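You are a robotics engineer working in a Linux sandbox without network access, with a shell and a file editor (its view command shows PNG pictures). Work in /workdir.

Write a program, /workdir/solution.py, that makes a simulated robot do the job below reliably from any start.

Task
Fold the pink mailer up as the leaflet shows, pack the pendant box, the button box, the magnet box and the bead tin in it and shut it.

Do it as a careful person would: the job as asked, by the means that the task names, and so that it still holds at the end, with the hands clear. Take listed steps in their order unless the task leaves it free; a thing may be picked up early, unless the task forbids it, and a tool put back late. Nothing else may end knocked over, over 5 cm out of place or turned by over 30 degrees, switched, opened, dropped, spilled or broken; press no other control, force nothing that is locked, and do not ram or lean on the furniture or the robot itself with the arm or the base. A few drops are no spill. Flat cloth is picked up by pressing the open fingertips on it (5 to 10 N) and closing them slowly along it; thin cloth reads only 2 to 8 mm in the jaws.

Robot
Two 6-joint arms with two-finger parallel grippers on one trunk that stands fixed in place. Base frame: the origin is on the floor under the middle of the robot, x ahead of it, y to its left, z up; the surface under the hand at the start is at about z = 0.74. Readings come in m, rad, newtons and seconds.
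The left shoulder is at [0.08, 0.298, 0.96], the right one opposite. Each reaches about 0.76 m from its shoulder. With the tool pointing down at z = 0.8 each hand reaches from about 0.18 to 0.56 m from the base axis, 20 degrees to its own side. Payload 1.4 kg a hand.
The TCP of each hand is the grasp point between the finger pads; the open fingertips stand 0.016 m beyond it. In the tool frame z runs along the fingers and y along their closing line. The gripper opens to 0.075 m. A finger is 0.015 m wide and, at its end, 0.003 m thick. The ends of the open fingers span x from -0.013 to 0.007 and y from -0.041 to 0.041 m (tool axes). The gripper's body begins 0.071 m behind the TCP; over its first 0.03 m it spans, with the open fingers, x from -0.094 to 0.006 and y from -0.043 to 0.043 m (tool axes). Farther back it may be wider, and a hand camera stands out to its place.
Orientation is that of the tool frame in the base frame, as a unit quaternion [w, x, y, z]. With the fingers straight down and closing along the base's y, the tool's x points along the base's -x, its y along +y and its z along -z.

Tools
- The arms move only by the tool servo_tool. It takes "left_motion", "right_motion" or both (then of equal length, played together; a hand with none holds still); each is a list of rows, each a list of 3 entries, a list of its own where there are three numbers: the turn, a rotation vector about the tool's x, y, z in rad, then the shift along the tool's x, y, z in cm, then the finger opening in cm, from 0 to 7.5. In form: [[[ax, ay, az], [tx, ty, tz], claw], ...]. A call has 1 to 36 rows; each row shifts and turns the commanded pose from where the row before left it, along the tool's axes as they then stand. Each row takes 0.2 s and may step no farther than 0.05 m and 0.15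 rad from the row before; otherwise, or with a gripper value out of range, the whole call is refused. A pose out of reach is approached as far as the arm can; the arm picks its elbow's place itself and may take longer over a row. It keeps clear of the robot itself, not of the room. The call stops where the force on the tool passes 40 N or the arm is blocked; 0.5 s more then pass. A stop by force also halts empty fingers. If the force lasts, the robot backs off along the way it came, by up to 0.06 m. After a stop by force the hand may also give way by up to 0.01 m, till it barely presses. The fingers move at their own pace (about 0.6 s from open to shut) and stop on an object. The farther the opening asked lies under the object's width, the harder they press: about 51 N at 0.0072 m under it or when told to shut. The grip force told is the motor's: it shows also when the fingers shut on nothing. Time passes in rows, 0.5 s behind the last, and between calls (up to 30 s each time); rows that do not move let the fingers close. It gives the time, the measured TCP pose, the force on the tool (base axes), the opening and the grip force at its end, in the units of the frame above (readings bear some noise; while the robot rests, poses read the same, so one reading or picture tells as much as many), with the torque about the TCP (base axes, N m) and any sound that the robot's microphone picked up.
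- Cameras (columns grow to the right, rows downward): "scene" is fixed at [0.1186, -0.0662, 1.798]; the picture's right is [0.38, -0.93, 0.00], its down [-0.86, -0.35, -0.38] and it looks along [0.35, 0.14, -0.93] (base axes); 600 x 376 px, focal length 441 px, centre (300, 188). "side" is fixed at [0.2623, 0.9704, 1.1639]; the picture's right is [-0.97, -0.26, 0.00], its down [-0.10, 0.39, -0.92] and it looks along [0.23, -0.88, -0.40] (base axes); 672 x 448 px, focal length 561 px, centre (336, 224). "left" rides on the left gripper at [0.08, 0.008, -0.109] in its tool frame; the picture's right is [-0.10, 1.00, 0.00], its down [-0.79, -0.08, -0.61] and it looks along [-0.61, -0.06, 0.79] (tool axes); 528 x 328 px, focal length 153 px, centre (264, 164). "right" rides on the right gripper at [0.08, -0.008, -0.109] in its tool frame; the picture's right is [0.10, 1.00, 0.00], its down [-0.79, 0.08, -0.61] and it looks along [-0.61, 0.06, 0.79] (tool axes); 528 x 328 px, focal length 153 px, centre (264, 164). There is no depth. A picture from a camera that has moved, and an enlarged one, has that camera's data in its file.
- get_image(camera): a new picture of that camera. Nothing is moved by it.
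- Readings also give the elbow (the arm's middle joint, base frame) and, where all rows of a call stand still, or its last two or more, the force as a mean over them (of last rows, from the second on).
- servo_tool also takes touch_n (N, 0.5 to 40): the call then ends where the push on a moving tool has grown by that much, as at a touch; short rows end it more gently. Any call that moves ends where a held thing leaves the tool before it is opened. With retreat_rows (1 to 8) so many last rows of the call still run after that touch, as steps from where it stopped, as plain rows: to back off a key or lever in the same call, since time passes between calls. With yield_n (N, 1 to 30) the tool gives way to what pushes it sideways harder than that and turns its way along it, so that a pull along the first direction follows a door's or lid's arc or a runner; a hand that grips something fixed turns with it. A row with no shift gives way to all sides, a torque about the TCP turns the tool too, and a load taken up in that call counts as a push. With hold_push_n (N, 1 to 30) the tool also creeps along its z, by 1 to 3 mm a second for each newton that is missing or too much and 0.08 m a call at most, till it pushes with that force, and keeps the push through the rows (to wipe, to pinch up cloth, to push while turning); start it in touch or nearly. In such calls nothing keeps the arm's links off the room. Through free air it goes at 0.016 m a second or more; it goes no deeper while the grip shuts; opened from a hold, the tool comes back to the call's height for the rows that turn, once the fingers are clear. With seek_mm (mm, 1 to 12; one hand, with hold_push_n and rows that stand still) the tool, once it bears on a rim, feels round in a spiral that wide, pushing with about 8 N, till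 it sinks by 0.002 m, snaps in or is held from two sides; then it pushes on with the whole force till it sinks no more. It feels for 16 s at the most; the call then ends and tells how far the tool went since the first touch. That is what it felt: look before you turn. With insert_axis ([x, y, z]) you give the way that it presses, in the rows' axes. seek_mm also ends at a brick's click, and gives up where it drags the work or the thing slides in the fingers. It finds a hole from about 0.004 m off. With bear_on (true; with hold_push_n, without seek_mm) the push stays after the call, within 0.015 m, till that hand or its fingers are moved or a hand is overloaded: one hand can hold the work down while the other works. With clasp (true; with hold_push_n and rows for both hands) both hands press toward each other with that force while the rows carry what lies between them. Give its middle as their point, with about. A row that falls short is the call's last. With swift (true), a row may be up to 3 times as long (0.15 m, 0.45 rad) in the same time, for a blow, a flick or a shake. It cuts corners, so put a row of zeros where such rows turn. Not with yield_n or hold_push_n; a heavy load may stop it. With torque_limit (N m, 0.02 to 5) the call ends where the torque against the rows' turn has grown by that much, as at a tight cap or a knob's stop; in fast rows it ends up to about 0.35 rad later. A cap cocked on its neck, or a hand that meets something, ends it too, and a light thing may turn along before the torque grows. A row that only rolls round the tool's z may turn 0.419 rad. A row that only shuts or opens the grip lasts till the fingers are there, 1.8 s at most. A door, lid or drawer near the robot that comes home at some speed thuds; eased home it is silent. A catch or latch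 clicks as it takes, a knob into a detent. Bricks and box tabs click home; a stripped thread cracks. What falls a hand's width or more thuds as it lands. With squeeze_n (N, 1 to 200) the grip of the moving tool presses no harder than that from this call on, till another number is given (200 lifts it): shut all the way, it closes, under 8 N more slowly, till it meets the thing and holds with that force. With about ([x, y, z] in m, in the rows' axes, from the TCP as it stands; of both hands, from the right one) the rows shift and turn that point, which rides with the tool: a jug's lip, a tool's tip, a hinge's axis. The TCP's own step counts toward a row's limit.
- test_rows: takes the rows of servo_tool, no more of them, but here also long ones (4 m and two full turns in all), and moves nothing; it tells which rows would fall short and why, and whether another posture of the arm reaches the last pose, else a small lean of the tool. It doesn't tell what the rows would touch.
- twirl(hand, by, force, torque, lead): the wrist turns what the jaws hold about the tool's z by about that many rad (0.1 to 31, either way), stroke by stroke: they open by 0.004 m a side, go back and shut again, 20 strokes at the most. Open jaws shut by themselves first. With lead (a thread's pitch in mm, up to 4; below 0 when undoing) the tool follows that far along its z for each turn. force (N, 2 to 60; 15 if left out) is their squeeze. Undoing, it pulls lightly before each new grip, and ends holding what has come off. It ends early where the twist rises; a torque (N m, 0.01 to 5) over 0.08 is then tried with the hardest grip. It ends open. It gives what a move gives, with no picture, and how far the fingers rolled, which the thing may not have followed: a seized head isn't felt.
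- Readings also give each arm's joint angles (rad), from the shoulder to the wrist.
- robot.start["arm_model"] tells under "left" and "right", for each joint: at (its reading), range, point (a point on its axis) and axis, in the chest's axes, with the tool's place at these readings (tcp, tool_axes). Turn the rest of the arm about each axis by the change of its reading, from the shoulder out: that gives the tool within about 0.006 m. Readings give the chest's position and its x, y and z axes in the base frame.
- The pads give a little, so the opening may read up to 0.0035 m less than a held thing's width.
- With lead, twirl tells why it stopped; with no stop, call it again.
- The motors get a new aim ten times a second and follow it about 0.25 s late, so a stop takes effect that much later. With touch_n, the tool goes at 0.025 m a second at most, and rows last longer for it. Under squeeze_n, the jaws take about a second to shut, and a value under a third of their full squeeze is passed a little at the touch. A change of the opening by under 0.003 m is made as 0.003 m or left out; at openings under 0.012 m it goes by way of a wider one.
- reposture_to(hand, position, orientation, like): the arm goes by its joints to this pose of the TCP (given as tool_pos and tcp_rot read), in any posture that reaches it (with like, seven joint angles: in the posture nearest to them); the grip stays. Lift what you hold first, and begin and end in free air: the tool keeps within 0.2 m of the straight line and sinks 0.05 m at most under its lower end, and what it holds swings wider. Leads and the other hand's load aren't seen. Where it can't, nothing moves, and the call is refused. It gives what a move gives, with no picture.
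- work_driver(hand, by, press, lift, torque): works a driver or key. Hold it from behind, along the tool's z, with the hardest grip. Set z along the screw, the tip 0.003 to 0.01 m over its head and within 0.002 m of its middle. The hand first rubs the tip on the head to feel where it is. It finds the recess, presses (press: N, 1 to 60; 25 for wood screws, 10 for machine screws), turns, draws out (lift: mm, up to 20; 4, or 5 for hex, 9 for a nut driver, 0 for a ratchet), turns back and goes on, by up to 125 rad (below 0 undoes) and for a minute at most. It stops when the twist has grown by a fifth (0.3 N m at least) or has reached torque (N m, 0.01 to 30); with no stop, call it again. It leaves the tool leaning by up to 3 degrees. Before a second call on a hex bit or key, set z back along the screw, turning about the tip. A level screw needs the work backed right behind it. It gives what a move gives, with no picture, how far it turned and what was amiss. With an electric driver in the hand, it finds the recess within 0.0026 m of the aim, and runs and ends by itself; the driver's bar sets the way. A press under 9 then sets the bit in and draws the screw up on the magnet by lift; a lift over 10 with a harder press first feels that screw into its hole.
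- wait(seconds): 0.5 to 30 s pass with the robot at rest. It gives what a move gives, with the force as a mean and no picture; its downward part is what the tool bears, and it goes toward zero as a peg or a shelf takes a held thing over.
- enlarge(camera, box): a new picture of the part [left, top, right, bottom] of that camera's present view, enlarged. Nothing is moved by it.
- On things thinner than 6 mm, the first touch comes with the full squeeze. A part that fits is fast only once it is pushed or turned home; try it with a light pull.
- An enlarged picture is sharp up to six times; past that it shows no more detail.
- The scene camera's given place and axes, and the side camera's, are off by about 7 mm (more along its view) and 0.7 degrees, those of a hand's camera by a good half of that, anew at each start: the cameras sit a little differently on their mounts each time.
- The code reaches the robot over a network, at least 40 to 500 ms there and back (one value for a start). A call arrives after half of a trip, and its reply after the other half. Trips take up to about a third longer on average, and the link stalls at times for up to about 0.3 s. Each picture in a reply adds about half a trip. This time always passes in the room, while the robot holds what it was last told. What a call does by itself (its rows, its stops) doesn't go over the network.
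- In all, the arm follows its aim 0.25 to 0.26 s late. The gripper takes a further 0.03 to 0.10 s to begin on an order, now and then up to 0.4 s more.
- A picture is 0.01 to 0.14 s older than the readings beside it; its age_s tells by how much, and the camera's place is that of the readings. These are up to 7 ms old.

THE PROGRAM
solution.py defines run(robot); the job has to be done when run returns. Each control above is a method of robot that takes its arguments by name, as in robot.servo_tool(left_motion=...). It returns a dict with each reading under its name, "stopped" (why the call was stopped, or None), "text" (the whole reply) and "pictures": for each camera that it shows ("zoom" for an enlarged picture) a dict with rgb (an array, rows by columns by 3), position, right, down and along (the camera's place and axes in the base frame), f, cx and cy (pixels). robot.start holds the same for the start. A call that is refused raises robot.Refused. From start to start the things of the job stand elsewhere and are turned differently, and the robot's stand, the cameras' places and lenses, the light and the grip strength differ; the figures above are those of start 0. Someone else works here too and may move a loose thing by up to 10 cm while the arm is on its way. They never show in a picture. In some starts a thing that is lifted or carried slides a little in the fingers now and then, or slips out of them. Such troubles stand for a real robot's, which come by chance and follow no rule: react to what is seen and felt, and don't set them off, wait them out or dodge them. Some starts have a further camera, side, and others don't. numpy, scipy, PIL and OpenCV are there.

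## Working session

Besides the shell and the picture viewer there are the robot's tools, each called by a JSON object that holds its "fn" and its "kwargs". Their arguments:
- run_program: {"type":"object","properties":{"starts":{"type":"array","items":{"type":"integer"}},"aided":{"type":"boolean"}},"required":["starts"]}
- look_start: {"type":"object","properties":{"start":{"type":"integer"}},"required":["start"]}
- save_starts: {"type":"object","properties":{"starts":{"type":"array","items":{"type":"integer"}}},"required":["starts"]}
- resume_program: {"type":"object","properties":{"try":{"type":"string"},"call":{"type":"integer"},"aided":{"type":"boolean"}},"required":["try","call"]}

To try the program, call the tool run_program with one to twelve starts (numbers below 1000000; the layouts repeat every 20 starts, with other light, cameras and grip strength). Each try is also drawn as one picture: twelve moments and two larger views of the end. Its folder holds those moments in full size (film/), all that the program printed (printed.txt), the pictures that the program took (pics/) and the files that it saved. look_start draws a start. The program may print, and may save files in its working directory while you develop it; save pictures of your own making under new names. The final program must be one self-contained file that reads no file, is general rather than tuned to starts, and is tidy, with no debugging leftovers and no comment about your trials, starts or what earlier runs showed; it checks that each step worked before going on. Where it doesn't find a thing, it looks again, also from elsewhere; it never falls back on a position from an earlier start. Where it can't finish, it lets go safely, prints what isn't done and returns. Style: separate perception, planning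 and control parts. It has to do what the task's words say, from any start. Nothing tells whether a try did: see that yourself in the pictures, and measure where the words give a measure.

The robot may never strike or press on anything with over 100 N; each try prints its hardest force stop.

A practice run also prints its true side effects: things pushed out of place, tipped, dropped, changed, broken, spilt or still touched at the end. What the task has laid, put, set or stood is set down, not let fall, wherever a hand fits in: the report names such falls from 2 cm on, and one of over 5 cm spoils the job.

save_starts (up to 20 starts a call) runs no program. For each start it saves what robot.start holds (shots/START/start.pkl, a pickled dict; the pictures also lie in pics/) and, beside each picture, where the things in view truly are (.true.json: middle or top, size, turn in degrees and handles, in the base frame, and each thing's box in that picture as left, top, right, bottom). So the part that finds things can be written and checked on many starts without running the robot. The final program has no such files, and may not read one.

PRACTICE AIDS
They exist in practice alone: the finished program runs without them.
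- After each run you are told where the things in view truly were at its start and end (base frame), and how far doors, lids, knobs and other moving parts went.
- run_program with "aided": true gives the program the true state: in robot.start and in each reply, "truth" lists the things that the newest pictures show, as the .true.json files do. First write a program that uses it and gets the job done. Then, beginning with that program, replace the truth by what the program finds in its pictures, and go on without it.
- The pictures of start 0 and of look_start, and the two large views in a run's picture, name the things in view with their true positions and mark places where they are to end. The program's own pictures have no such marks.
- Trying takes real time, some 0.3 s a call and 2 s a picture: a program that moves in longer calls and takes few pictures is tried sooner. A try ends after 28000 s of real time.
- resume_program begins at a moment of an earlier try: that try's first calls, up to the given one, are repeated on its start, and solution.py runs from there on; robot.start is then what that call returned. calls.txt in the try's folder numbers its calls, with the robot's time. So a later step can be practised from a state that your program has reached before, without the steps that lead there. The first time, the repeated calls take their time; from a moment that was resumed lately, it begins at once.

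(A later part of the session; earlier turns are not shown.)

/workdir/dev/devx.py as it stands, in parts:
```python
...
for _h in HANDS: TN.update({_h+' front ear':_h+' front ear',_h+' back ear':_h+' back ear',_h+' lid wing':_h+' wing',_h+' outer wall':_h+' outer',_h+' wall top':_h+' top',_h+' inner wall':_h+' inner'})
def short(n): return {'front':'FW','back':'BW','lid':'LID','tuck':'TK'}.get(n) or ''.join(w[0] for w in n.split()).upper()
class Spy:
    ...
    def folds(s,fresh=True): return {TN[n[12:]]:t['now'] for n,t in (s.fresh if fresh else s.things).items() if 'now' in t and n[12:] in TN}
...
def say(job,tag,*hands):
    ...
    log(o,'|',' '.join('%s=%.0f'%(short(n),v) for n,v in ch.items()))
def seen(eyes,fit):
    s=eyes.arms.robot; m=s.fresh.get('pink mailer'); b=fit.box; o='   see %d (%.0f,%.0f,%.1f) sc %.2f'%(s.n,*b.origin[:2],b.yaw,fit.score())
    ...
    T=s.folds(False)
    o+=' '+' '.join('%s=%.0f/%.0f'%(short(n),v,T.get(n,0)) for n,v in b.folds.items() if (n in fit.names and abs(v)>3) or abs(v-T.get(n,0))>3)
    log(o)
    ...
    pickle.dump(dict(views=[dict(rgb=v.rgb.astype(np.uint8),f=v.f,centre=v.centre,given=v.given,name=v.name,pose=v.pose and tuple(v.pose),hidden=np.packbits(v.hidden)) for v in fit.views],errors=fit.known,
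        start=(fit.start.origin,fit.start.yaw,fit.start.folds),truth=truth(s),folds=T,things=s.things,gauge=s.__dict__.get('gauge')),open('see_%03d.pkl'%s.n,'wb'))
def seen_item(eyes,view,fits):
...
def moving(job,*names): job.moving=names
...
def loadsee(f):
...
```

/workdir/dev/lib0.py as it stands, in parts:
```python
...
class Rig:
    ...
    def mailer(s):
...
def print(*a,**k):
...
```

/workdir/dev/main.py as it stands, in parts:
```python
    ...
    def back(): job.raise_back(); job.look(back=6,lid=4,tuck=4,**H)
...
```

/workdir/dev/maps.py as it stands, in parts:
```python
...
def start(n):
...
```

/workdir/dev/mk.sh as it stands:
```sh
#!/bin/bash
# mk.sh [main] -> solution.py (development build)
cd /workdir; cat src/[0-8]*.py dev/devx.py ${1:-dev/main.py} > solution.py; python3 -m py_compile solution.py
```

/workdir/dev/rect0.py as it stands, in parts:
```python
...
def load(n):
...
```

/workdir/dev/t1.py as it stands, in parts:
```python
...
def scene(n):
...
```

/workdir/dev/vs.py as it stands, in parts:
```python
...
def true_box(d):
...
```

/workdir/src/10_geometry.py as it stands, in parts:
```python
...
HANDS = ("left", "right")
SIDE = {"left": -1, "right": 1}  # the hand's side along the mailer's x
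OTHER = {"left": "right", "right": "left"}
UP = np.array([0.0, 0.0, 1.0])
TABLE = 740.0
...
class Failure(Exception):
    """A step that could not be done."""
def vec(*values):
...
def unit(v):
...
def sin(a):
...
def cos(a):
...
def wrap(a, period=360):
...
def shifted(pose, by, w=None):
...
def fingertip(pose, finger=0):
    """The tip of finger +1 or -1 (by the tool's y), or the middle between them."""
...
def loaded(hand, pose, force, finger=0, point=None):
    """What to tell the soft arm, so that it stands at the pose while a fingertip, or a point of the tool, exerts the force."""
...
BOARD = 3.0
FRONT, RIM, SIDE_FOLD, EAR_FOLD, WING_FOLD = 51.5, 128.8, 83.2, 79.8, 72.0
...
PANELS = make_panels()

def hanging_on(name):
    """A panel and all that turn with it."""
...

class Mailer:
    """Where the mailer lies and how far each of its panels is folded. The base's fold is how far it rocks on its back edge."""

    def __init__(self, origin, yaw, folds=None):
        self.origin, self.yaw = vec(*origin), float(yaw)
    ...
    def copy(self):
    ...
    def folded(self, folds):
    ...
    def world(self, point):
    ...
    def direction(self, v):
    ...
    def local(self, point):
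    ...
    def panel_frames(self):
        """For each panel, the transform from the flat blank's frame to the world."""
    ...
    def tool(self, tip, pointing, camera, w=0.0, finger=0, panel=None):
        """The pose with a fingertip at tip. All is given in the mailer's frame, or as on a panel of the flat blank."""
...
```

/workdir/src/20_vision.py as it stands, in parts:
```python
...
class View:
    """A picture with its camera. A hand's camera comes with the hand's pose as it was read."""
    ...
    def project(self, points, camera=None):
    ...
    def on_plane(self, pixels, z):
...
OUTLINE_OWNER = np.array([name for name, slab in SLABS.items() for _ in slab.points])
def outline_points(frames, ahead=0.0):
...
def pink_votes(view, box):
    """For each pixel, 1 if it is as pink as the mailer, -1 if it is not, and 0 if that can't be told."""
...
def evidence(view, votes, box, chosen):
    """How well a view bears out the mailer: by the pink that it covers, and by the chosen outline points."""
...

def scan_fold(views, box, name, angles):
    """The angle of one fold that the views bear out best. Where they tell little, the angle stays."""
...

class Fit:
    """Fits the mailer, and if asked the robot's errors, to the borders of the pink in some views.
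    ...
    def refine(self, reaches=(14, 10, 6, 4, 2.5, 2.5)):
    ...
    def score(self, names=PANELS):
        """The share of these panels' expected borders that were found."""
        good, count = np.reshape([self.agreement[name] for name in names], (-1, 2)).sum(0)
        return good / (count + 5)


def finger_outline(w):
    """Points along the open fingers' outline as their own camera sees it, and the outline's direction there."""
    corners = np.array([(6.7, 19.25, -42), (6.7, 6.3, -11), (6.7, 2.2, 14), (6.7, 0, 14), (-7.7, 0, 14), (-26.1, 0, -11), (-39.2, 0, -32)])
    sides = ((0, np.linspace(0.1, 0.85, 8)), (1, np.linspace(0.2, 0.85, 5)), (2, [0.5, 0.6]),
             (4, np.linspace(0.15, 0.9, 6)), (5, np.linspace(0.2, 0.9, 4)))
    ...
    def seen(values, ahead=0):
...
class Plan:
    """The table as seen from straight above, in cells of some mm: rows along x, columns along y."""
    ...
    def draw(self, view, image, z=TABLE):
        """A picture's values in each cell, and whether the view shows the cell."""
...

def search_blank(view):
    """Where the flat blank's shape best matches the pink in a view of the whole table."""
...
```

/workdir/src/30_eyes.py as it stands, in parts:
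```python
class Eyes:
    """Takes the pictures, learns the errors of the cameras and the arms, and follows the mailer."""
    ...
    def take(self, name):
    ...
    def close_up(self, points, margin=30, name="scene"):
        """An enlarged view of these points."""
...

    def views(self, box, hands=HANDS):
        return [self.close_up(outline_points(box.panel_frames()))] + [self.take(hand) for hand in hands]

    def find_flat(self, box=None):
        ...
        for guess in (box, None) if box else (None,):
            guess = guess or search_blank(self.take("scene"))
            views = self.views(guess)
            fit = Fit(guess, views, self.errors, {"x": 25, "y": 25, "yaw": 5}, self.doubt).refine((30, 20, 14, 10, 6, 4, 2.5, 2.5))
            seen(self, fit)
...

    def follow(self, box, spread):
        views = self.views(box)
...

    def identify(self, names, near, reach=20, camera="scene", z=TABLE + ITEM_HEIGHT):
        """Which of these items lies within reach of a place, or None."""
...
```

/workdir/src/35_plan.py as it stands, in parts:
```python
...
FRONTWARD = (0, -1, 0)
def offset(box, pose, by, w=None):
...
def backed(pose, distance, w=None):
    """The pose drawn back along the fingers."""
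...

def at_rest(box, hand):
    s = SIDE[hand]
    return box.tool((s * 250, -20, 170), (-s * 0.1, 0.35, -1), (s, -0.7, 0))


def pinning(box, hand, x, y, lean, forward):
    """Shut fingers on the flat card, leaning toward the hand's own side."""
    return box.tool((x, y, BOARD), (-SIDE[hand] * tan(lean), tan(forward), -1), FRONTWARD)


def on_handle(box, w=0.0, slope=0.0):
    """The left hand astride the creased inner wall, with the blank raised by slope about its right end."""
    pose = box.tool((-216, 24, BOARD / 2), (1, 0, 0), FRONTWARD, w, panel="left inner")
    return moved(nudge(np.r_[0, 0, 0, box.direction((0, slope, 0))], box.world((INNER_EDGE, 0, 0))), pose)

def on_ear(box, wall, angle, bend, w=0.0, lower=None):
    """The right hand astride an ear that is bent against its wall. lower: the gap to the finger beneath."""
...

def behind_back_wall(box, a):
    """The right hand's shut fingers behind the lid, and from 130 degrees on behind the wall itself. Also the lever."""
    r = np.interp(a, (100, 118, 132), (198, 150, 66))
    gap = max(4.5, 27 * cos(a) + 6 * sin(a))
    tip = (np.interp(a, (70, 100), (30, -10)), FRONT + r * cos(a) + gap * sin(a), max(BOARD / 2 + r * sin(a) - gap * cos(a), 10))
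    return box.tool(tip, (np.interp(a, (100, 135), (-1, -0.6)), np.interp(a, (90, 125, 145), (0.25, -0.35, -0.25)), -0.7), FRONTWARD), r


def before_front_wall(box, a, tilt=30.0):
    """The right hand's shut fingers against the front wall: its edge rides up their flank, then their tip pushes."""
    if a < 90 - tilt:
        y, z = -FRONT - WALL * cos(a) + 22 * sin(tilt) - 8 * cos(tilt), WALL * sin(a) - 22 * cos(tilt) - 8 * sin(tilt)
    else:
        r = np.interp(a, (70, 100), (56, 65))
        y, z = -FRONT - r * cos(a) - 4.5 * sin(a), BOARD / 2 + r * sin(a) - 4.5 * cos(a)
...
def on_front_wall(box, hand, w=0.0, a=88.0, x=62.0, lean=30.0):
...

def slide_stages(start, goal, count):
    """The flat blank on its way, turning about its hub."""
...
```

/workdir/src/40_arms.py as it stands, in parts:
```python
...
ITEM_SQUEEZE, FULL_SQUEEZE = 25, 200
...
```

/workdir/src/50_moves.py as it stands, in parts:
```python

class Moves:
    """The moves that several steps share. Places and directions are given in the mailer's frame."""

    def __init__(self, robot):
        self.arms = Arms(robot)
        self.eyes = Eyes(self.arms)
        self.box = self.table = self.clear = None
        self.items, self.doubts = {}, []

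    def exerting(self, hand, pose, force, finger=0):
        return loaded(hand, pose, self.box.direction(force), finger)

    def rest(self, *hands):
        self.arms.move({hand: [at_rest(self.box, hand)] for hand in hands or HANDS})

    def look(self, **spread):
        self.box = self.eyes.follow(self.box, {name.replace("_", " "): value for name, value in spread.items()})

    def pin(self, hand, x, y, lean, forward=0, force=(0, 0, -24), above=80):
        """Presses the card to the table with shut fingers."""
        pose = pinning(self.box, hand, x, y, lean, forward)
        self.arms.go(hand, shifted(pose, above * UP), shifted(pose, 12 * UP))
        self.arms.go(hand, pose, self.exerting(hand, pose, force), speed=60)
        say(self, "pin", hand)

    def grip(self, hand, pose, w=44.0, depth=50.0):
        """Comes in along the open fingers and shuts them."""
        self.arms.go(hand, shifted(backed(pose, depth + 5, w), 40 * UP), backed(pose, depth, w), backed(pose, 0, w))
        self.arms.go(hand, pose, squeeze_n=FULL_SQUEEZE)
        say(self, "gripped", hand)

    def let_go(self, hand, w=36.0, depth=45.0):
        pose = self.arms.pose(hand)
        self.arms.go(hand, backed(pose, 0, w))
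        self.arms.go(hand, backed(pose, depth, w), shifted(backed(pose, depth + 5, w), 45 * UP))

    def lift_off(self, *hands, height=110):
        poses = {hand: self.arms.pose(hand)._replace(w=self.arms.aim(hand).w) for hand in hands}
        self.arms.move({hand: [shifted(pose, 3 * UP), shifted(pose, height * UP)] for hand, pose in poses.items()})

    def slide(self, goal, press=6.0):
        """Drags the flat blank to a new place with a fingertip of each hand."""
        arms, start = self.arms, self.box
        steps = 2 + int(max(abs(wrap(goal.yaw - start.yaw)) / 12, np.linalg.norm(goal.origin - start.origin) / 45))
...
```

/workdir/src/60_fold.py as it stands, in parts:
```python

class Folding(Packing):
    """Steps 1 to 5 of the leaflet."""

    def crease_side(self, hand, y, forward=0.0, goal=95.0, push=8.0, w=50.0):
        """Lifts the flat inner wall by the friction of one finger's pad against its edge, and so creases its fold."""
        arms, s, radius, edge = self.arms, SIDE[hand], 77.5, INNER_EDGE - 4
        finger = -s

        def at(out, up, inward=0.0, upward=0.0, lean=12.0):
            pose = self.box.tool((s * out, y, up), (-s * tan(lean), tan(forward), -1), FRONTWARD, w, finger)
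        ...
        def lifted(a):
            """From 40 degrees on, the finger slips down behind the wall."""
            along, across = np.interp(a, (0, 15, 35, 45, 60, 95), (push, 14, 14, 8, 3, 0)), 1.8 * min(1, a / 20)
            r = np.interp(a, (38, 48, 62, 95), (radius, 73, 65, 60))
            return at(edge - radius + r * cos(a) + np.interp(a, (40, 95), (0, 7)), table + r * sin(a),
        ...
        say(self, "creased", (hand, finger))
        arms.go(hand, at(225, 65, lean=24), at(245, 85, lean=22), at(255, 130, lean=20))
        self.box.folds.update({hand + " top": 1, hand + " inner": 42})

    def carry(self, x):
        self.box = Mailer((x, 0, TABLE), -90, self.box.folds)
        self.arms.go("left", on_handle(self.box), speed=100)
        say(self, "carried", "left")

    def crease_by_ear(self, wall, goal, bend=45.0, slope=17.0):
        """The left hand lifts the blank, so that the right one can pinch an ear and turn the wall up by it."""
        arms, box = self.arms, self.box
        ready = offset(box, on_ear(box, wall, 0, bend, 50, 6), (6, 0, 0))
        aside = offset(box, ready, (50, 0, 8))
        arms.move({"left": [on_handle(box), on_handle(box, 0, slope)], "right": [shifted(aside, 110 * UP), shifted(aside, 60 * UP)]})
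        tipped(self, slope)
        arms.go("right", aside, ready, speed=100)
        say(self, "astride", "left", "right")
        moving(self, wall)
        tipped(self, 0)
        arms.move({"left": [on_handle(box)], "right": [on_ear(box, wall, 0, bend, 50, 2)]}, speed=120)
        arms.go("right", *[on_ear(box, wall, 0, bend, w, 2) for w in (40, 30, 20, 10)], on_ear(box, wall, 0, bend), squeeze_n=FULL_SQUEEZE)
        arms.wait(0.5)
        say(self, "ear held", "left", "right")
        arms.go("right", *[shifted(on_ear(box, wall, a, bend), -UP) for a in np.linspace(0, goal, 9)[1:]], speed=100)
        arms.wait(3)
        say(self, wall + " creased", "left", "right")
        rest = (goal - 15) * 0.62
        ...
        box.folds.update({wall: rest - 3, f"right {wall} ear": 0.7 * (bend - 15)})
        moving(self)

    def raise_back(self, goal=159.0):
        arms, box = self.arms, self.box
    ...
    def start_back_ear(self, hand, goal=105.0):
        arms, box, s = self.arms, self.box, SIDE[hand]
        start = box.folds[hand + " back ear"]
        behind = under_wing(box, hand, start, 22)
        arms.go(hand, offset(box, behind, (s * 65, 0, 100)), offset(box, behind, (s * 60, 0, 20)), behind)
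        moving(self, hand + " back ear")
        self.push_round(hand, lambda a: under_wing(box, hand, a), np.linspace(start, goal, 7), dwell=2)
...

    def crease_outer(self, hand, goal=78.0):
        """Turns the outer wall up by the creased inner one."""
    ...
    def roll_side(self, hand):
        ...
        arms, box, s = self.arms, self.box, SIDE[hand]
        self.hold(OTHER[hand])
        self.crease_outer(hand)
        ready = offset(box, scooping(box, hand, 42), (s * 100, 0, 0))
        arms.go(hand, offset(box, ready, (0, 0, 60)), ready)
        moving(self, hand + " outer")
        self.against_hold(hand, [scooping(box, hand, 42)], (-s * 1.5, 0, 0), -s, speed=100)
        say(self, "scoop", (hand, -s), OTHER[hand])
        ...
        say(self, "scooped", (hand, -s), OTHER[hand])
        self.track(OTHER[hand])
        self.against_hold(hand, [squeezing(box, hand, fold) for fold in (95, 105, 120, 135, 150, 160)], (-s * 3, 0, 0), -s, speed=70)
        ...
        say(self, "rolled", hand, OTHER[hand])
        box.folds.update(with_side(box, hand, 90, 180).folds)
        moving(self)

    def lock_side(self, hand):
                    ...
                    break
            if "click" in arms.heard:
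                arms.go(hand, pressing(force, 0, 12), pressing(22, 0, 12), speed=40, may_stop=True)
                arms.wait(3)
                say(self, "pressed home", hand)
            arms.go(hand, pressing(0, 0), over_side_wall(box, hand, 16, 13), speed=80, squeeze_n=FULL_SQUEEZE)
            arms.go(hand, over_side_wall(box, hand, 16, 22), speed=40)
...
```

```bash
cd /workdir && python3 - <<'E'
p='src/20_vision.py'; s=open(p).read()
a=s.index('def scan_fold'); b=s.index('class Fit:')
s=s[:a]+'''SWINGS = {"base": (0, 21, 2), "front": (0, 111, 3), "back": (0, 105, 2), "lid": (-20, 101, 3), "tuck": (-10, 121, 3),
          "ear": (-60, 141, 5), "wing": (-10, 141, 4), "outer": (0, 91, 3), "inner": (0, 131, 3)}


def scan_fold(views, box, name):
    """The angle of one fold that the views bear out best. Where they tell little, the angle stays."""
    chosen, votes = np.isin(OUTLINE_OWNER, hanging_on(name)), [pink_votes(view, box) for view in views]
    angles = np.r_[box.folds[name], np.arange(*SWINGS[name.split()[-1]])]
    totals = vec(*[sum(evidence(*seen, box.folded({name: a}), chosen) for seen in zip(views, votes)) for a in angles])
    totals[0] += 4
    return angles[totals.argmax()]


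'''+s[b:]
s=s.replace('''        return good / (count + 5)
''','''        return good / (count + 5)

    def belies(self, name):
        """Whether the views miss most of the borders that go with a fold."""
        good, count = np.sum([self.agreement[other] for other in hanging_on(name)], 0)
        return good < 0.4 * (count - 8)
''')
a=s.index('def search_blank')
s=s[:a]+'''def search_mailer(view, box, reach, swing):
    """Where, within reach and swing of where it was, the mailer's shape best matches the pink in a view of the whole table."""
    plan, best, half = Plan(5.0), (-np.inf, None), 90
    pink, shown = plan.draw(view, view.pink)
    votes = (np.clip((pink - np.median(pink[shown]) - 0.05) / 0.025, -1, 1) * shown).astype(np.float32)
    near = np.linalg.norm(plan.places - box.origin[:2], axis=-1) < reach
    for yaw in box.yaw + np.arange(-swing, swing, 3):
        shape = np.zeros((2 * half + 1, 2 * half + 1), np.float32)
        for corners in Mailer(box.origin, yaw, box.folds).corners():
            cells = (view.on_plane(view.project(corners), TABLE) - box.origin)[:, :2] / plan.cell + half
            cv2.fillPoly(shape, [np.round(cells[:, ::-1] * 8).astype(np.int32)], 1, shift=3)
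        match = cv2.matchTemplate(np.pad(votes, half), 1.5 * shape - 0.5 * cv2.dilate(shape, np.ones((9, 9))), cv2.TM_CCORR) * near
        if match.max() > best[0]:
            best = match.max(), Mailer((*plan.places[np.unravel_index(match.argmax(), match.shape)], TABLE), wrap(yaw), box.folds)
    return best[1]


def fit_folds(views, errors, box, doubtful, fixed):
    """Fits the mailer's place and folds. The doubtful folds may be at any angle; the fixed ones are taken as they are."""
    loose = [name for name in PANELS if name not in fixed and not name.endswith("top")]
    fit = Fit(box, views, errors, {"x": 10, "y": 10, "yaw": 3, **dict.fromkeys(doubtful, 6)}).refine((20, 14, 10, 6, 4))
    for _ in range(3):
        box, scanned = fit.box, [name for name in loose if name in doubtful or fit.belies(name)]
        before = box.copy()
        for name in scanned:
            box.folds[name] = scan_fold(views, box, name)
        fit = Fit(box, views, errors, {"x": 4, "y": 4, "yaw": 1.5, **dict.fromkeys(loose, 3)}).refine((8, 6, 4, 2.5, 2.5))
        if all(abs(fit.box.folds[name] - before.folds[name]) < 6 for name in scanned):
            break
    return fit
'''
open(p,'w').write(s)
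p='src/30_eyes.py'; s=open(p).read()
s=s.replace('''    def views(self, box, hands=HANDS):
        return [self.close_up(outline_points(box.panel_frames()))] + [self.take(hand) for hand in hands]
''','''    def views(self, box, hands):
        return [self.close_up(outline_points(box.panel_frames()), 30, name) for name in ("scene", *hands)]
''')
s=s.replace('''guess = guess or search_blank(self.take("scene"))
            views = self.views(guess)
''','''guess = guess or search_mailer(self.take("scene"), Mailer((400, 0, TABLE), 0), 500, 180)
            views = self.views(guess, ()) + [self.take(hand) for hand in HANDS]
''')
a=s.index('    def follow'); b=s.index('    def identify')
s=s[:a]+'''    def follow(self, box, doubtful, fixed, hands):
        """The mailer as the scene camera and these hands now show it, or None."""
        for moved_off in (False, True):
            guess = search_mailer(self.take("scene"), box, 160, 60) if moved_off else box
            fit = fit_folds(self.views(guess, hands), self.errors, guess, doubtful, fixed)
            seen(self, fit, guess, doubtful, fixed)
            if fit.score() > 0.45:
                return fit.box.folded({"base": 0.0})
        return None

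'''+s[b:]
open(p,'w').write(s)
p='dev/devx.py'; s=open(p).read()
s=s.replace("def seen(eyes,fit):","def seen(eyes,fit,guess=None,doubtful=(),fixed=()):")
s=s.replace("start=(fit.start.origin,fit.start.yaw,fit.start.folds),truth","doubtful=doubtful,fixed=fixed,start=((guess or fit.start).origin,(guess or fit.start).yaw,(guess or fit.start).folds),truth")
s=s.replace("(n in fit.names and abs(v)>3) or abs(v-T.get(n,0))>3)","n in doubtful or abs(v-T.get(n,0))>4)")
s=s.replace("{'front':'FW',","{'base':'BASE','front':'FW',")
open(p,'w').write(s)
E
dev/mk.sh; cat > dev/fo.py <<'E'
import sys; sys.path.insert(0,'/workdir'); from solution import *
from dev.vs import true_box
import glob
fs=sorted(glob.glob(sys.argv[1])); part=int(sys.argv[2]); mod=int(sys.argv[3]); n=0
for f in fs:
    d=loadsee(f)
    if d['truth'] is None or max(d['start'].folds.values())==0: continue
    n+=1
    if n%mod!=part: continue
    b=true_box(d); V=[v for v in d['views'] if v.pose is None or v.pose.p[2]>860]; st=d['start']; fixed=list(d.get('fixed',()))
    if 'fixed' not in d:
        for h in HANDS:
            if st.folds[h+' outer']>80: fixed+=hanging_on(h+' outer')
    t0=time.time(); fit=fit_folds(V,d['errors'],st,d.get('doubtful',()),fixed); e=fit.box
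    print(f[9:-4],'%.2f'%fit.score(),b.local(e.origin)[:2],'%.1f'%wrap(e.yaw-b.yaw),' '.join('%s=%.0f/%.0f(%.0f)'%(short(k),v,b.folds[k],st.folds[k]) for k,v in e.folds.items() if abs(v-b.folds[k])>5),'%.0fs'%(time.time()-t0),flush=True)
E
python3 dev/fo.py 'runs/059*/see_*.pkl' 0 2 > /tmp/a & python3 dev/fo.py 'runs/059*/see_*.pkl' 1 2 > /tmp/b; wait; sort /tmp/a /tmp/b
python3 - <<'E'
import sys; sys.path.insert(0,'/workdir'); from solution import *
import json
for k in range(20):
    v=View(pickle.load(open('shots/%d/start.pkl'%k,'rb'))['pictures']['scene']); b=search_mailer(v,Mailer((400,0,TABLE),0),500,180)
    t=[x for x in json.load(open(glob.glob('shots/%d/pics/*scene.true.json'%k)[0])) if x['name']=='pink mailer'][0]
    print(k,(b.origin[:2]-np.array(t['centre'][:2])*1000).round(),round(wrap(b.yaw-t['yaw'])),end=' | ')
E
```

```text
start10/see_119 0.60 [-0.7  0. ] -0.2 LFE=12/-0(0) RFE=-6/0(0) 8s
start10/see_138 0.49 [-0.8 -1.9] -0.5  5s
start10/see_152 0.51 [ 0.  -0.7] -0.6 LFE=7/-0(0) LBE=-15/-36(-15) 14s
start10/see_171 0.85 [0.5 1.1] -0.2  7s
start10/see_188 0.86 [-0.   1.8] -0.5  7s
start10/see_202 0.84 [0.2 1.2] 0.2  3s
start10/see_224 0.86 [0.2 1.4] 0.4  4s
start10/see_234 0.87 [0.2 1.1] -0.5  5s
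start10/see_265 0.84 [0.2 2.1] 0.0 LBE=90/-42(90) 4s
start10/see_285 0.72 [0.5 0.4] 0.2 FW=85/90(87) BW=70/64(78) LBE=90/-26(90) 5s
start10/see_317 0.79 [-1.3  1. ] -0.7 LBE=90/-24(90) 1s
start10/see_327 0.69 [1.  1.5] -0.6 LBE=90/-25(90) 1s
start11/see_122 0.82 [-0.2  0. ] 0.0 LI=39/32(42) 1s
start11/see_141 0.80 [-0.2 -0.6] 0.1 FW=5/0(0) TK=13/-0(0) 4s
start11/see_155 0.88 [ 0.3 -0.8] 0.0  6s
start11/see_174 0.84 [-1.1 -0.3] 0.3  7s
start11/see_191 0.83 [-1.4 -0.6] -0.5  6s
start11/see_206 0.79 [-1.7  0.6] -0.0  6s
start11/see_230 0.68 [1.5 1.9] -0.2 TK=-10/1(1) RBE=-10/-38(-10) 3s
start11/see_240 0.73 [-1.9  1.5] -0.1 RBE=-60/-38(-10) 3s
start11/see_271 0.76 [-1.5  2. ] 0.1 LFE=96/89(96) LBE=90/-42(90) RBE=-29/-37(-10) 3s
start11/see_291 0.78 [-1.4  2.4] -0.9 LFE=96/90(96) LBE=90/-43(90) 1s
start11/see_321 0.71 [-2.1  0.6] 0.2 LFE=96/89(96) LBE=90/-42(90) RBE=90/-41(90) 0s
start11/see_330 0.72 [-1.3  0.5] 0.4 LFE=96/90(96) LBE=90/-42(90) RBE=90/-41(90) 1s
start11/see_448 0.68 [-1.6  1. ] -0.1 LFE=96/90(96) LBE=90/-39(90) RBE=90/-41(90) 1s
start11/see_460 0.78 [-1.7  1.7] -0.2 LFE=96/90(96) LBE=90/-41(90) RBE=90/-41(90) 3s
start11/see_479 0.79 [-0.7  0.6] -0.3 BW=92/77(78) LID=85/92(90) LFE=96/89(96) LBE=90/-44(90) RBE=90/-41(90) 4s
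start16/see_105 0.63 [ 0.1 -0.9] 0.1 LI=40/27(42) 1s
start16/see_124 0.66 [-0.7 -0.4] -0.1  1s
start16/see_138 0.72 [-0.3 -0.2] 0.3 LBE=-15/-37(-15) 5s
start16/see_157 0.80 [-0.8  0.1] -0.0  6s
start16/see_174 0.83 [-1.3 -0.6] 0.2  5s
start16/see_189 0.81 [-1.4  0.4] 0.2  2s
start16/see_209 0.83 [-0.9  0. ] 0.6 RBE=-10/-37(-10) 3s
start16/see_219 0.86 [-1.8  0.8] 0.7 RBE=-10/-37(-10) 3s
start2/see_126 0.62 [1.9 0.5] -0.0 FW=8/0(0) LI=39/23(42) 4s
start3/see_096 0.67 [-0.  -0.4] -0.0 LI=40/30(42) 1s
start3/see_115 0.73 [ 0.2 -5.5] 0.2 BASE=24/0(0) LFE=8/1(0) LBE=14/1(0) RW=-8/0(0) 13s
start3/see_129 0.74 [ 0.8 -0.3] -0.4 LFE=-4/1(0) 8s
start3/see_148 0.78 [ 0.3 -0.8] 0.0 LBE=-14/-4(-15) 4s
start3/see_165 0.84 [ 0.7 -1. ] 0.2  2s
start3/see_180 0.77 [-0.1  0.2] -0.4 RBE=-9/-2(-10) 2s
start3/see_201 0.85 [ 0.3 -0. ] 0.2  3s
start3/see_210 0.84 [ 0.4 -0.4] 0.4  3s
start6/see_121 0.82 [-0.1  0.1] -0.0 LI=39/34(42) 1s
start6/see_140 0.77 [-0.1 -0. ] 0.2  1s
start6/see_154 0.89 [-0.6 -0.4] 0.3  6s
start6/see_173 0.84 [-1.1  0.4] 0.3 LBE=-30/-36(-15) 5s
start6/see_190 0.86 [-0.9 -0.1] 0.2  8s
start6/see_204 0.82 [-1.2  0.6] 0.6  6s
start6/see_227 0.80 [-1.4  0.8] 0.3 RBE=-10/-36(-10) 5s
start6/see_238 0.75 [-2.1  0.6] 0.4 RBE=-10/-35(-10) 4s
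start6/see_267 0.71 [-0.9  1.8] -0.1 LFE=97/137(97) LW=16/-0(0) RBE=-8/-18(-10) RW=11/4(0) 4sTraceback (most recent call last):
  File "<stdin>", line 5, in <module>
TypeError: string indices must be integers, not 'str'
```

```bash
cd /workdir && python3 - <<'E'
import re
# ---------------- plan
p='src/35_plan.py'; s=open(p).read()
s=s.replace('''def at_rest(box, hand):
    s = SIDE[hand]
    return box.tool((s * 250, -20, 170), (-s * 0.1, 0.35, -1), (s, -0.7, 0))
''','''def at_rest(box, hand):
    """Beside the mailer, where the hand's camera sees all of it."""
    return over_table(hand, max(box.origin[0] - 60, 320), 280, 185, 20, 15, 10)._replace(w=0.0)


def in_place(box, x):
    """The mailer square in front of the robot, with its lid away."""
    return Mailer((x, 0, TABLE), -90, box.folds)


def is_near(box, goal, shift, swing):
    return np.linalg.norm(box.origin - goal.origin) < shift and abs(wrap(box.yaw - goal.yaw)) < swing
''')
s=s.replace('''    pose = box.tool((-216, 24, BOARD / 2), (1, 0, 0), FRONTWARD, w, panel="left inner")
''','''    raised = box.folded({"left inner": max(box.folds["left inner"], 30)})
    pose = raised.tool((-216, 24, BOARD / 2), (1, 0, 0), FRONTWARD, w, panel="left inner")
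''')
s=s.replace('''def behind_back_wall(box, a):
    """The right hand's shut fingers behind the lid, and from 130 degrees on behind the wall itself. Also the lever."""
    r = np.interp(a, (100, 118, 132), (198, 150, 66))
    gap = max(4.5, 27 * cos(a) + 6 * sin(a))
    tip = (np.interp(a, (70, 100), (30, -10)), FRONT + r * cos(a) + gap * sin(a), max(BOARD / 2 + r * sin(a) - gap * cos(a), 10))
    return box.tool(tip, (np.interp(a, (100, 135), (-1, -0.6)), np.interp(a, (90, 125, 145), (0.25, -0.35, -0.25)), -0.7), FRONTWARD), r
''','''def behind_back_wall(box, a):
    """The right hand's shut fingers behind the lid, and from 130 degrees on behind the wall itself."""
    r = np.interp(a, (100, 118, 132), (198, 150, 66))
    gap = max(4.5, 27 * cos(a) + 6 * sin(a))
    tip = (np.interp(a, (70, 100), (30, -10)), FRONT + r * cos(a) + gap * sin(a), max(BOARD / 2 + r * sin(a) - gap * cos(a), 10))
    return box.tool(tip, (np.interp(a, (100, 135), (-1, -0.6)), np.interp(a, (90, 125, 145), (0.25, -0.35, -0.25)), -0.7), FRONTWARD)


def against_lid(box, hand, a, way):
    """Shut fingers against the tuck flap, with the back wall at a: behind it (way 1) or in front of it (way -1)."""
    s = SIDE[hand]
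    tip = (s * 48, FRONT + 195 * cos(a) + 4.5 * way * sin(a), 195 * sin(a) - 4.5 * way * cos(a))
    return box.tool(tip, (-s, 0 if way > 0 else 0.6, -0.7), (s, -1 - way, 0))
''')
open(p,'w').write(s)

# ---------------- moves
p='src/50_moves.py'; s=open(p).read()
a=s.index('    def __init__'); b=s.index('    def slide')
s=s[:a]+'''    def __init__(self, robot):
        self.arms = Arms(robot)
        self.eyes = Eyes(self.arms)
        self.box = self.table = self.clear = None
        self.items, self.doubts = {}, []
        self.locked = []  # the panels of the finished side walls
        self.busy = set()  # the hands that hold or press the mailer
        self.holder = self.held = self.held_at = None  # the hand that keeps it in place, its pose, and where it grips

    def exerting(self, hand, pose, force, finger=0):
        return loaded(hand, pose, self.box.direction(force), finger)

    def look(self, *doubtful):
        """Takes the free hands aside and looks at the mailer. If it doesn't show, both hands let go and look from elsewhere."""
        for lookout in (None, None) + LOOKOUTS:
            free = [hand for hand in HANDS if hand not in self.busy]
            self.arms.move({hand: [over_table(hand, *lookout) if lookout else at_rest(self.box, hand)] for hand in free})
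            box = self.eyes.follow(self.box, doubtful, self.locked, free)
            if box:
                self.box = box
                self.held_at = self.holder and box.local(self.arms.tip(self.holder))
                return
            self.withdraw(*self.busy)
        raise Failure("lost sight of the mailer")

    def achieve(self, panel, good, enough, step, *arguments):
        """Repeats a step till the cameras show its fold at a good angle. At the last try, enough will do."""
        for _ in range(3):
            if self.box.folds[panel] >= good:
                return
            self.attempt(step, *arguments)
            self.look(panel)
        if self.box.folds[panel] < enough:
            raise Failure("the %s stays at %.0f degrees" % (panel, self.box.folds[panel]))

    def attempt(self, step, *arguments):
        """Tells whether a step went through. If not, both hands draw back."""
        try:
            step(*arguments)
            return True
        except Failure as failure:
            print("Drawing back:", failure)
            self.withdraw(*HANDS)
            return False

    def withdraw(self, *hands):
        """Opens the fingers and draws them back along their own way, whatever they touch."""
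        for hand in sorted(hands, key=lambda hand: hand in self.busy):
            pose = self.arms.pose(hand)
            w = max(pose.w, 30) if hand in self.busy else pose.w
            for way in ([backed(pose, 2, w)], [backed(pose, 50, w)], [shifted(backed(pose, 55, w), 60 * UP)]):
                self.arms.go(hand, *way, speed=100, may_stop=True)
            self.release(hand)

    def release(self, hand):
        self.busy.discard(hand)
        if hand == self.holder:
            self.holder = None

    def pin(self, hand, x, y, lean, forward=0, force=(0, 0, -24), above=80):
        """Presses the card to the table with shut fingers."""
        pose = pinning(self.box, hand, x, y, lean, forward)
        self.arms.go(hand, shifted(pose, above * UP), shifted(pose, 12 * UP))
        self.arms.go(hand, pose, self.exerting(hand, pose, force), speed=60)
        say(self, "pin", hand)

    def grip(self, hand, pose, w=44.0, depth=50.0):
        """Comes in along the open fingers and shuts them on the card."""
        self.arms.go(hand, shifted(backed(pose, depth + 5, w), 40 * UP), backed(pose, depth, w), backed(pose, 0, w))
        self.busy.add(hand)
        self.arms.go(hand, pose, squeeze_n=FULL_SQUEEZE)
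        say(self, "gripped", hand)
        self.check_grip(hand)

    def check_grip(self, hand):
        if not 1.0 < self.arms.as_read(hand).w < 13:
            raise Failure("the %s hand has no hold of the card" % hand)

    def let_go(self, hand, w=36.0, depth=45.0):
        pose = self.arms.pose(hand)
        self.arms.go(hand, backed(pose, 0, w))
        self.arms.go(hand, backed(pose, depth, w), shifted(backed(pose, depth + 5, w), 45 * UP))
        self.release(hand)

    def lift_off(self, *hands, height=110):
        poses = {hand: self.arms.pose(hand)._replace(w=self.arms.aim(hand).w) for hand in hands}
        self.arms.move({hand: [shifted(pose, 3 * UP), shifted(pose, height * UP)] for hand, pose in poses.items()})
        self.busy -= set(hands)

    def hold(self, hand, x=FOLDING_PLACE):
        """Holds the mailer in place by a finished side wall, or else by the front wall."""
        def grasp(box):
            return on_side_wall(box, hand, 0, 12, 46) if hand + " outer" in self.locked else on_front_wall(box, hand)

        if self.holder != hand:
            self.grip(hand, grasp(self.box))
            if self.holder:
                self.let_go(self.holder)
            self.holder, self.held_at = hand, None
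        goal = in_place(self.box, x)
        if not is_near(self.box, goal, 12, 3):
            self.arms.go(hand, grasp(goal), speed=100)
            self.box, self.held_at = goal, None
        if self.held_at is None:
            self.held = self.arms.aim(hand)
            self.look()

    def track(self):
        """The mailer goes with the hand that holds it."""
        self.box.origin[:2] += (self.arms.tip(self.holder) - self.box.world(self.held_at))[:2]

    def against_hold(self, hand, poses, forces, finger=0, **options):
        """Takes a hand through poses in which it exerts these forces, while the other hand bears them."""
        forces = np.broadcast_to(forces, (len(poses), 3))
        self.arms.move({hand: [self.exerting(hand, pose, force, finger) for pose, force in zip(poses, forces)],
                        self.holder: [self.exerting(self.holder, self.held, -force) for force in forces]}, **options)

'''+s[b:]
s=s.replace('''class Moves:
''','''FOLDING_PLACE = 430.0  # how far ahead the mailer is held once its walls stand


class Moves:
''')
open(p,'w').write(s)

# ---------------- fold
p='src/60_fold.py'; s=open(p).read()
s=s.replace('''    def crease_side(self, hand, y, forward=0.0, goal=95.0, push=8.0, w=50.0):
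''','''    def crease_side(self, hand, goal=95.0, push=8.0, w=50.0):
''')
s=s.replace('''        finger = -s

        def at(''','''        finger, (y, forward) = -s, (22, 0) if hand == "left" else (-22, 16)
        if hand == "left":
            self.place_blank()
            self.pin("right", 20, 22, 16, 0, (-4, 0, -26))
        else:
            self.bring_to(FRONT_PLACE)
            self.pin("left", -15, -12, 18, 20, (4, 0, -26))

        def at(''')
s=s.replace('''            """From 40 degrees on, the finger slips down behind the wall."""
''','''            """From 40 degrees on, the finger may slip down behind the wall."""
''')
s=s.replace("r = np.interp(a, (38, 48, 62, 95), (radius, 73, 65, 60))","r = np.interp(a, (38, 55, 95), (radius, 73, 70))")
s=s.replace('''        arms.go(hand, at(225, 65, lean=24), at(245, 85, lean=22), at(255, 130, lean=20))
        self.box.folds.update({hand + " top": 1, hand + " inner": 42})
''','''        arms.go(hand, at(225, 70, lean=24), at(245, 85, lean=22), at(255, 130, lean=20))
        self.lift_off(OTHER[hand])
        self.box.folds[hand + " inner"] = 38
''')
a=s.index('    def carry'); b=s.index('    def crease_by_ear')
s=s[:a]+'''    def carry(self, x):
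        """Moves the blank by the left hand's hold on its inner wall."""
        self.box = in_place(self.box, x)
        self.arms.go("left", on_handle(self.box), speed=100)
        self.arms.settle("left", on_handle(self.box), rounds=1)
        say(self, "carried", "left")

    def bring_to(self, x):
        if not is_near(self.box, in_place(self.box, x), 20, 6):
            self.grip("left", on_handle(self.box))
            self.carry(x)
            self.let_go("left")
            self.look()

    def crease_wall(self, wall):
        self.grip("left", on_handle(self.box))
        self.carry(FRONT_PLACE if wall == "front" else self.first_place().origin[0])
        self.crease_by_ear(wall, 66)
        if wall == "back":
            self.carry(BACK_PLACE)
        self.let_go("left")

'''+s[b:]
s=s.replace('''        arms.go("right", *[on_ear(box, wall, 0, bend, w, 2) for w in (40, 30, 20, 10)], on_ear(box, wall, 0, bend), squeeze_n=FULL_SQUEEZE)
        arms.wait(0.5)
''','''        self.busy.add("right")
        arms.go("right", *[on_ear(box, wall, 0, bend, w, 2) for w in (40, 30, 20, 10)], on_ear(box, wall, 0, bend), squeeze_n=FULL_SQUEEZE)
        arms.wait(0.5)
        self.check_grip("right")
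''')
a=s.index('    def raise_back'); b=s.index('    def crease_outer')
s=s[:a]+'''    def overfold(self, pose_at, goal, force):
        """The right hand presses a wall down toward the base, and stays till the fold has taken a set."""
        arms = self.arms
        arms.go("right", loaded("right", pose_at(141), -force / 2 * UP), loaded("right", pose_at(goal), -force * UP), speed=40)
        for _ in range(4):
            arms.wait(1)
            high = arms.tip("right")[2] - fingertip(pose_at(goal))[2]
            say(self, "high %.0f" % high, "right")
            if high > 1.5:
                arms.shift("right", -min(high, 6) * UP, speed=40)
        arms.wait(2)
        say(self, "dwelt", "right", "left")

    def lean_lid(self, hand, goal, way):
        """Turns the upright back wall to an angle by its lid: forward (way 1) or back (way -1)."""
        arms, box, s = self.arms, self.box, SIDE[hand]
        ready = against_lid(box, hand, box.folds["back"] - 10 * way, way)
        arms.go(hand, offset(box, ready, (s * 140, 0, 0)), ready)
        moving(self, "back")
        arms.go(hand, against_lid(box, hand, goal, way), speed=60)
        say(self, "leant", hand)
        arms.go(hand, ready, offset(box, ready, (s * 140, 0, 0)))
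        box.folds["back"] = min(goal, 91)
        moving(self)

    def raise_back(self):
        self.bring_to(BACK_PLACE)
        arms, box, start = self.arms, self.box, self.box.folds["back"]

        def at(a):
            return behind_back_wall(box, a)

        self.pin("left", -145, 0, 28)
        under = at(start - 8)
        arms.go("right", offset(box, under, (150, -60, 50)), offset(box, under, (120, 0, 0)), under)
        moving(self, "back")
        angles = [start + 5] + [a for a in (45, 60, 70, 80, 90, 100, 110, 118, 125, 132) if a > start + 10]
        arms.go("right", *[self.exerting("right", at(a), np.interp(a, (100, 132), (1.3, 4)) * vec(0, -sin(a), cos(a))) for a in angles], speed=120)
        say(self, "back 132", "right")
        self.overfold(at, 155, 14)
        arms.go("right", *[at(a) for a in (132, 125, 118, 105, 90, 75)], offset(box, at(75), (170, 0, 0)))
        box.folds.update({"back": 95, "left back ear": -25, "right back ear": -22})
        moving(self)
        self.lean_lid("right", 80, -1)
        self.lift_off("left")

    def raise_front(self):
        self.bring_to(FRONT_PLACE)
        arms, box, start = self.arms, self.box, self.box.folds["front"]

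        def at(a):
            return before_front_wall(box, a)

        self.pin("left", -145, 0, 28)
        arms.go("right", offset(box, at(start), (0, -10, 100)), offset(box, at(start), (0, -18, 25)), offset(box, at(start), (0, -14, 0)))
        moving(self, "front")
        angles = [start] + [a for a in (45, 58, 70, 80, 90, 105, 120, 132) if a > start + 5]
        arms.go("right", *[self.exerting("right", at(a), 4 * vec(0, sin(a), cos(a))) for a in angles], speed=80)
        say(self, "front 132", "right")
        self.overfold(at, 152, 10)
        arms.go("right", *[at(a) for a in (130, 110, 90, 75)], offset(box, at(75), (0, -10, 80)))
        box.folds.update({"front": 87, "left front ear": -12, "right front ear": -8})
        moving(self)
        self.lift_off("left")

    def push_round(self, hand, pose_at, angles, force=2.0, dwell=4.0):
        """Takes a fingertip along an arc against a fold, and stays at its end while the fold takes a set."""
        arms = self.arms
        self.track()
        along = [unit(fingertip(pose_at(a + 1)) - fingertip(pose_at(a))) for a in angles]
        arms.go(hand, *[loaded(hand, pose_at(a), force * way) for a, way in zip(angles, along)], speed=70)
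        say(self, "pushed to %d" % angles[-1], hand)
        self.track()
        arms.settle(hand, pose_at(angles[-1]))
        arms.wait(dwell)
        say(self, "dwelt", hand, OTHER[hand])

    def start_back_ear(self, hand, goal=105.0):
        self.hold(OTHER[hand])
        arms, box, s = self.arms, self.box, SIDE[hand]
        start = box.folds[hand + " back ear"] - 8
        behind = under_wing(box, hand, start, 22)
        arms.go(hand, offset(box, behind, (s * 65, 0, 100)), offset(box, behind, (s * 60, 0, 20)), behind)
        moving(self, hand + " back ear")
        self.push_round(hand, lambda a: under_wing(box, hand, a), np.linspace(start, goal, 9), dwell=2)
        clear = under_wing(box, hand, 45, 12)
        arms.go(hand, under_wing(box, hand, 75), clear, offset(box, clear, (s * 45, 0, 25)), offset(box, clear, (s * 60, -20, 80)))
        box.folds[hand + " back ear"] = 56
        moving(self)

    def fold_ear(self, hand, wall):
        self.hold(OTHER[hand])
        arms, box, ear = self.arms, self.box, f"{hand} {wall} ear"
        start = box.folds[ear]
        goal = (162 if wall == "back" else 148) + (6 if start > 72 else 0)
        ready = outside_ear(box, hand, wall, min(start, 80), 13)
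        arms.go(hand, offset(box, backed(ready, 80), (0, 0, 30)), backed(ready, 70), ready)
        moving(self, ear)
        self.push_round(hand, lambda a: outside_ear(box, hand, wall, a), np.linspace(start, goal, 2 + int((goal - start) / 18)))
        clear = outside_ear(box, hand, wall, 85, 10)
        arms.go(hand, *[outside_ear(box, hand, wall, a) for a in (130, 110, 95)], clear, backed(clear, 80), speed=120)
        box.folds[ear] = 93
        moving(self)

    def right_back_wall(self, hand):
        self.hold(OTHER[hand])
        self.lean_lid(hand, 97, 1)

'''+s[b:]
s=s.replace('''        arms, box, s = self.arms, self.box, SIDE[hand]
        fold = box.folds[hand + " top"] + box.folds[hand + " inner"]
        self.grip(hand, on_inner(box, hand, 0, fold))
        moving(self, hand + " outer")
''','''        self.hold(OTHER[hand])
        arms, box, s = self.arms, self.box, SIDE[hand]
        fold = box.folds[hand + " top"] + box.folds[hand + " inner"]
        self.grip(hand, on_inner(box, hand, box.folds[hand + " outer"], max(fold, 30)))
        moving(self, hand + " outer")
''')
s=s.replace('''        arms, box, s = self.arms, self.box, SIDE[hand]
        self.hold(OTHER[hand])
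        self.crease_outer(hand)
        ready =''','''        self.hold(OTHER[hand])
        arms, box, s = self.arms, self.box, SIDE[hand]
        ready =''')
s=s.replace("self.track(OTHER[hand])","self.track()")
s=s.replace('''        box.folds.update(with_side(box, hand, 90, 180).folds)
        moving(self)
''','''        moving(self)
        self.lock_side(hand)
''')
s=s.replace('''            if "click" in arms.heard:
                return
''','''            if "click" in arms.heard:
                box.folds.update({name: 90.0 for name in side_panels(hand)})
                self.locked += side_panels(hand)
                return
''')
s=s.replace('''class Folding(Packing):
''','''BACK_PLACE, FRONT_PLACE = 345.0, 445.0  # how far ahead the blank lies while that wall is raised


class Folding(Packing):
''')
open(p,'w').write(s)
p='src/10_geometry.py'; s=open(p).read()
s=s.replace('''def hanging_on(name):''','''def side_panels(hand):
    return [f"{hand} {name}" for name in ("outer", "top", "inner", "front ear", "back ear")]


def hanging_on(name):''')
open(p,'w').write(s)
E
sed -n '/def roll_side/,$p' src/60_fold.py
```

```text
    def roll_side(self, hand):
        """Raises the outer wall, turns the inner one over the ears, and squeezes the two together."""
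        self.hold(OTHER[hand])
        arms, box, s = self.arms, self.box, SIDE[hand]
        ready = offset(box, scooping(box, hand, 42), (s * 100, 0, 0))
        arms.go(hand, offset(box, ready, (0, 0, 60)), ready)
        moving(self, hand + " outer")
        self.against_hold(hand, [scooping(box, hand, 42)], (-s * 1.5, 0, 0), -s, speed=100)
        say(self, "scoop", (hand, -s), OTHER[hand])
        self.against_hold(hand, [scooping(box, hand, a) for a in (52, 62, 72, 81, 90)], [(-s * f, 0, 0) for f in (2, 2.5, 3, 3.5, 4)], -s, speed=70)
        say(self, "scooped", (hand, -s), OTHER[hand])
        self.track()
        self.against_hold(hand, [squeezing(box, hand, fold) for fold in (95, 105, 120, 135, 150, 160)], (-s * 3, 0, 0), -s, speed=70)
        self.track()
        self.against_hold(hand, [over_side_wall(box, hand, w, z) for w, z in ((26, 27), (16, 24))], (-s * 1, 0, 0), speed=60)
        self.track()
        say(self, "rolled", hand, OTHER[hand])
        moving(self)
        self.lock_side(hand)

    def lock_side(self, hand):
        """Squeezes the rolled wall lightly, which brings its tab over the slot, and presses it down with the palm."""
        arms, box = self.arms, self.box

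        def pressing(force, roll, w=0.0):
            return loaded(hand, over_side_wall(box, hand, w, 9, roll), -force * UP, point=PALM)

        arms.heard = ""
        for squeeze, roll in ((5, 2), (8, 3), (3, 5)):
            arms.go(hand, over_side_wall(box, hand, 16, 18, roll), speed=40)
            arms.go(hand, over_side_wall(box, hand, 0, 18, roll), squeeze_n=squeeze, may_stop=True)
            arms.wait(0.5)
            say(self, "closed", hand, OTHER[hand])
            for force in (2, 8, 14, 19, 23):
                stopped = arms.go(hand, pressing(force, roll), speed=40, may_stop=True)
                say(self, "press %s" % force, hand)
                if stopped or "click" in arms.heard:
                    break
            if "click" in arms.heard:
                arms.go(hand, pressing(force, 0, 12), pressing(22, 0, 12), speed=40, may_stop=True)
                arms.wait(3)
                say(self, "pressed home", hand)
            arms.go(hand, pressing(0, 0), over_side_wall(box, hand, 16, 13), speed=80, squeeze_n=FULL_SQUEEZE)
            arms.go(hand, over_side_wall(box, hand, 16, 22), speed=40)
            say(self, "eased", hand)
            if "click" in arms.heard:
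                box.folds.update({name: 90.0 for name in side_panels(hand)})
                self.locked += side_panels(hand)
                return
        raise Failure("the tab of the %s wall did not click home" % hand)
```

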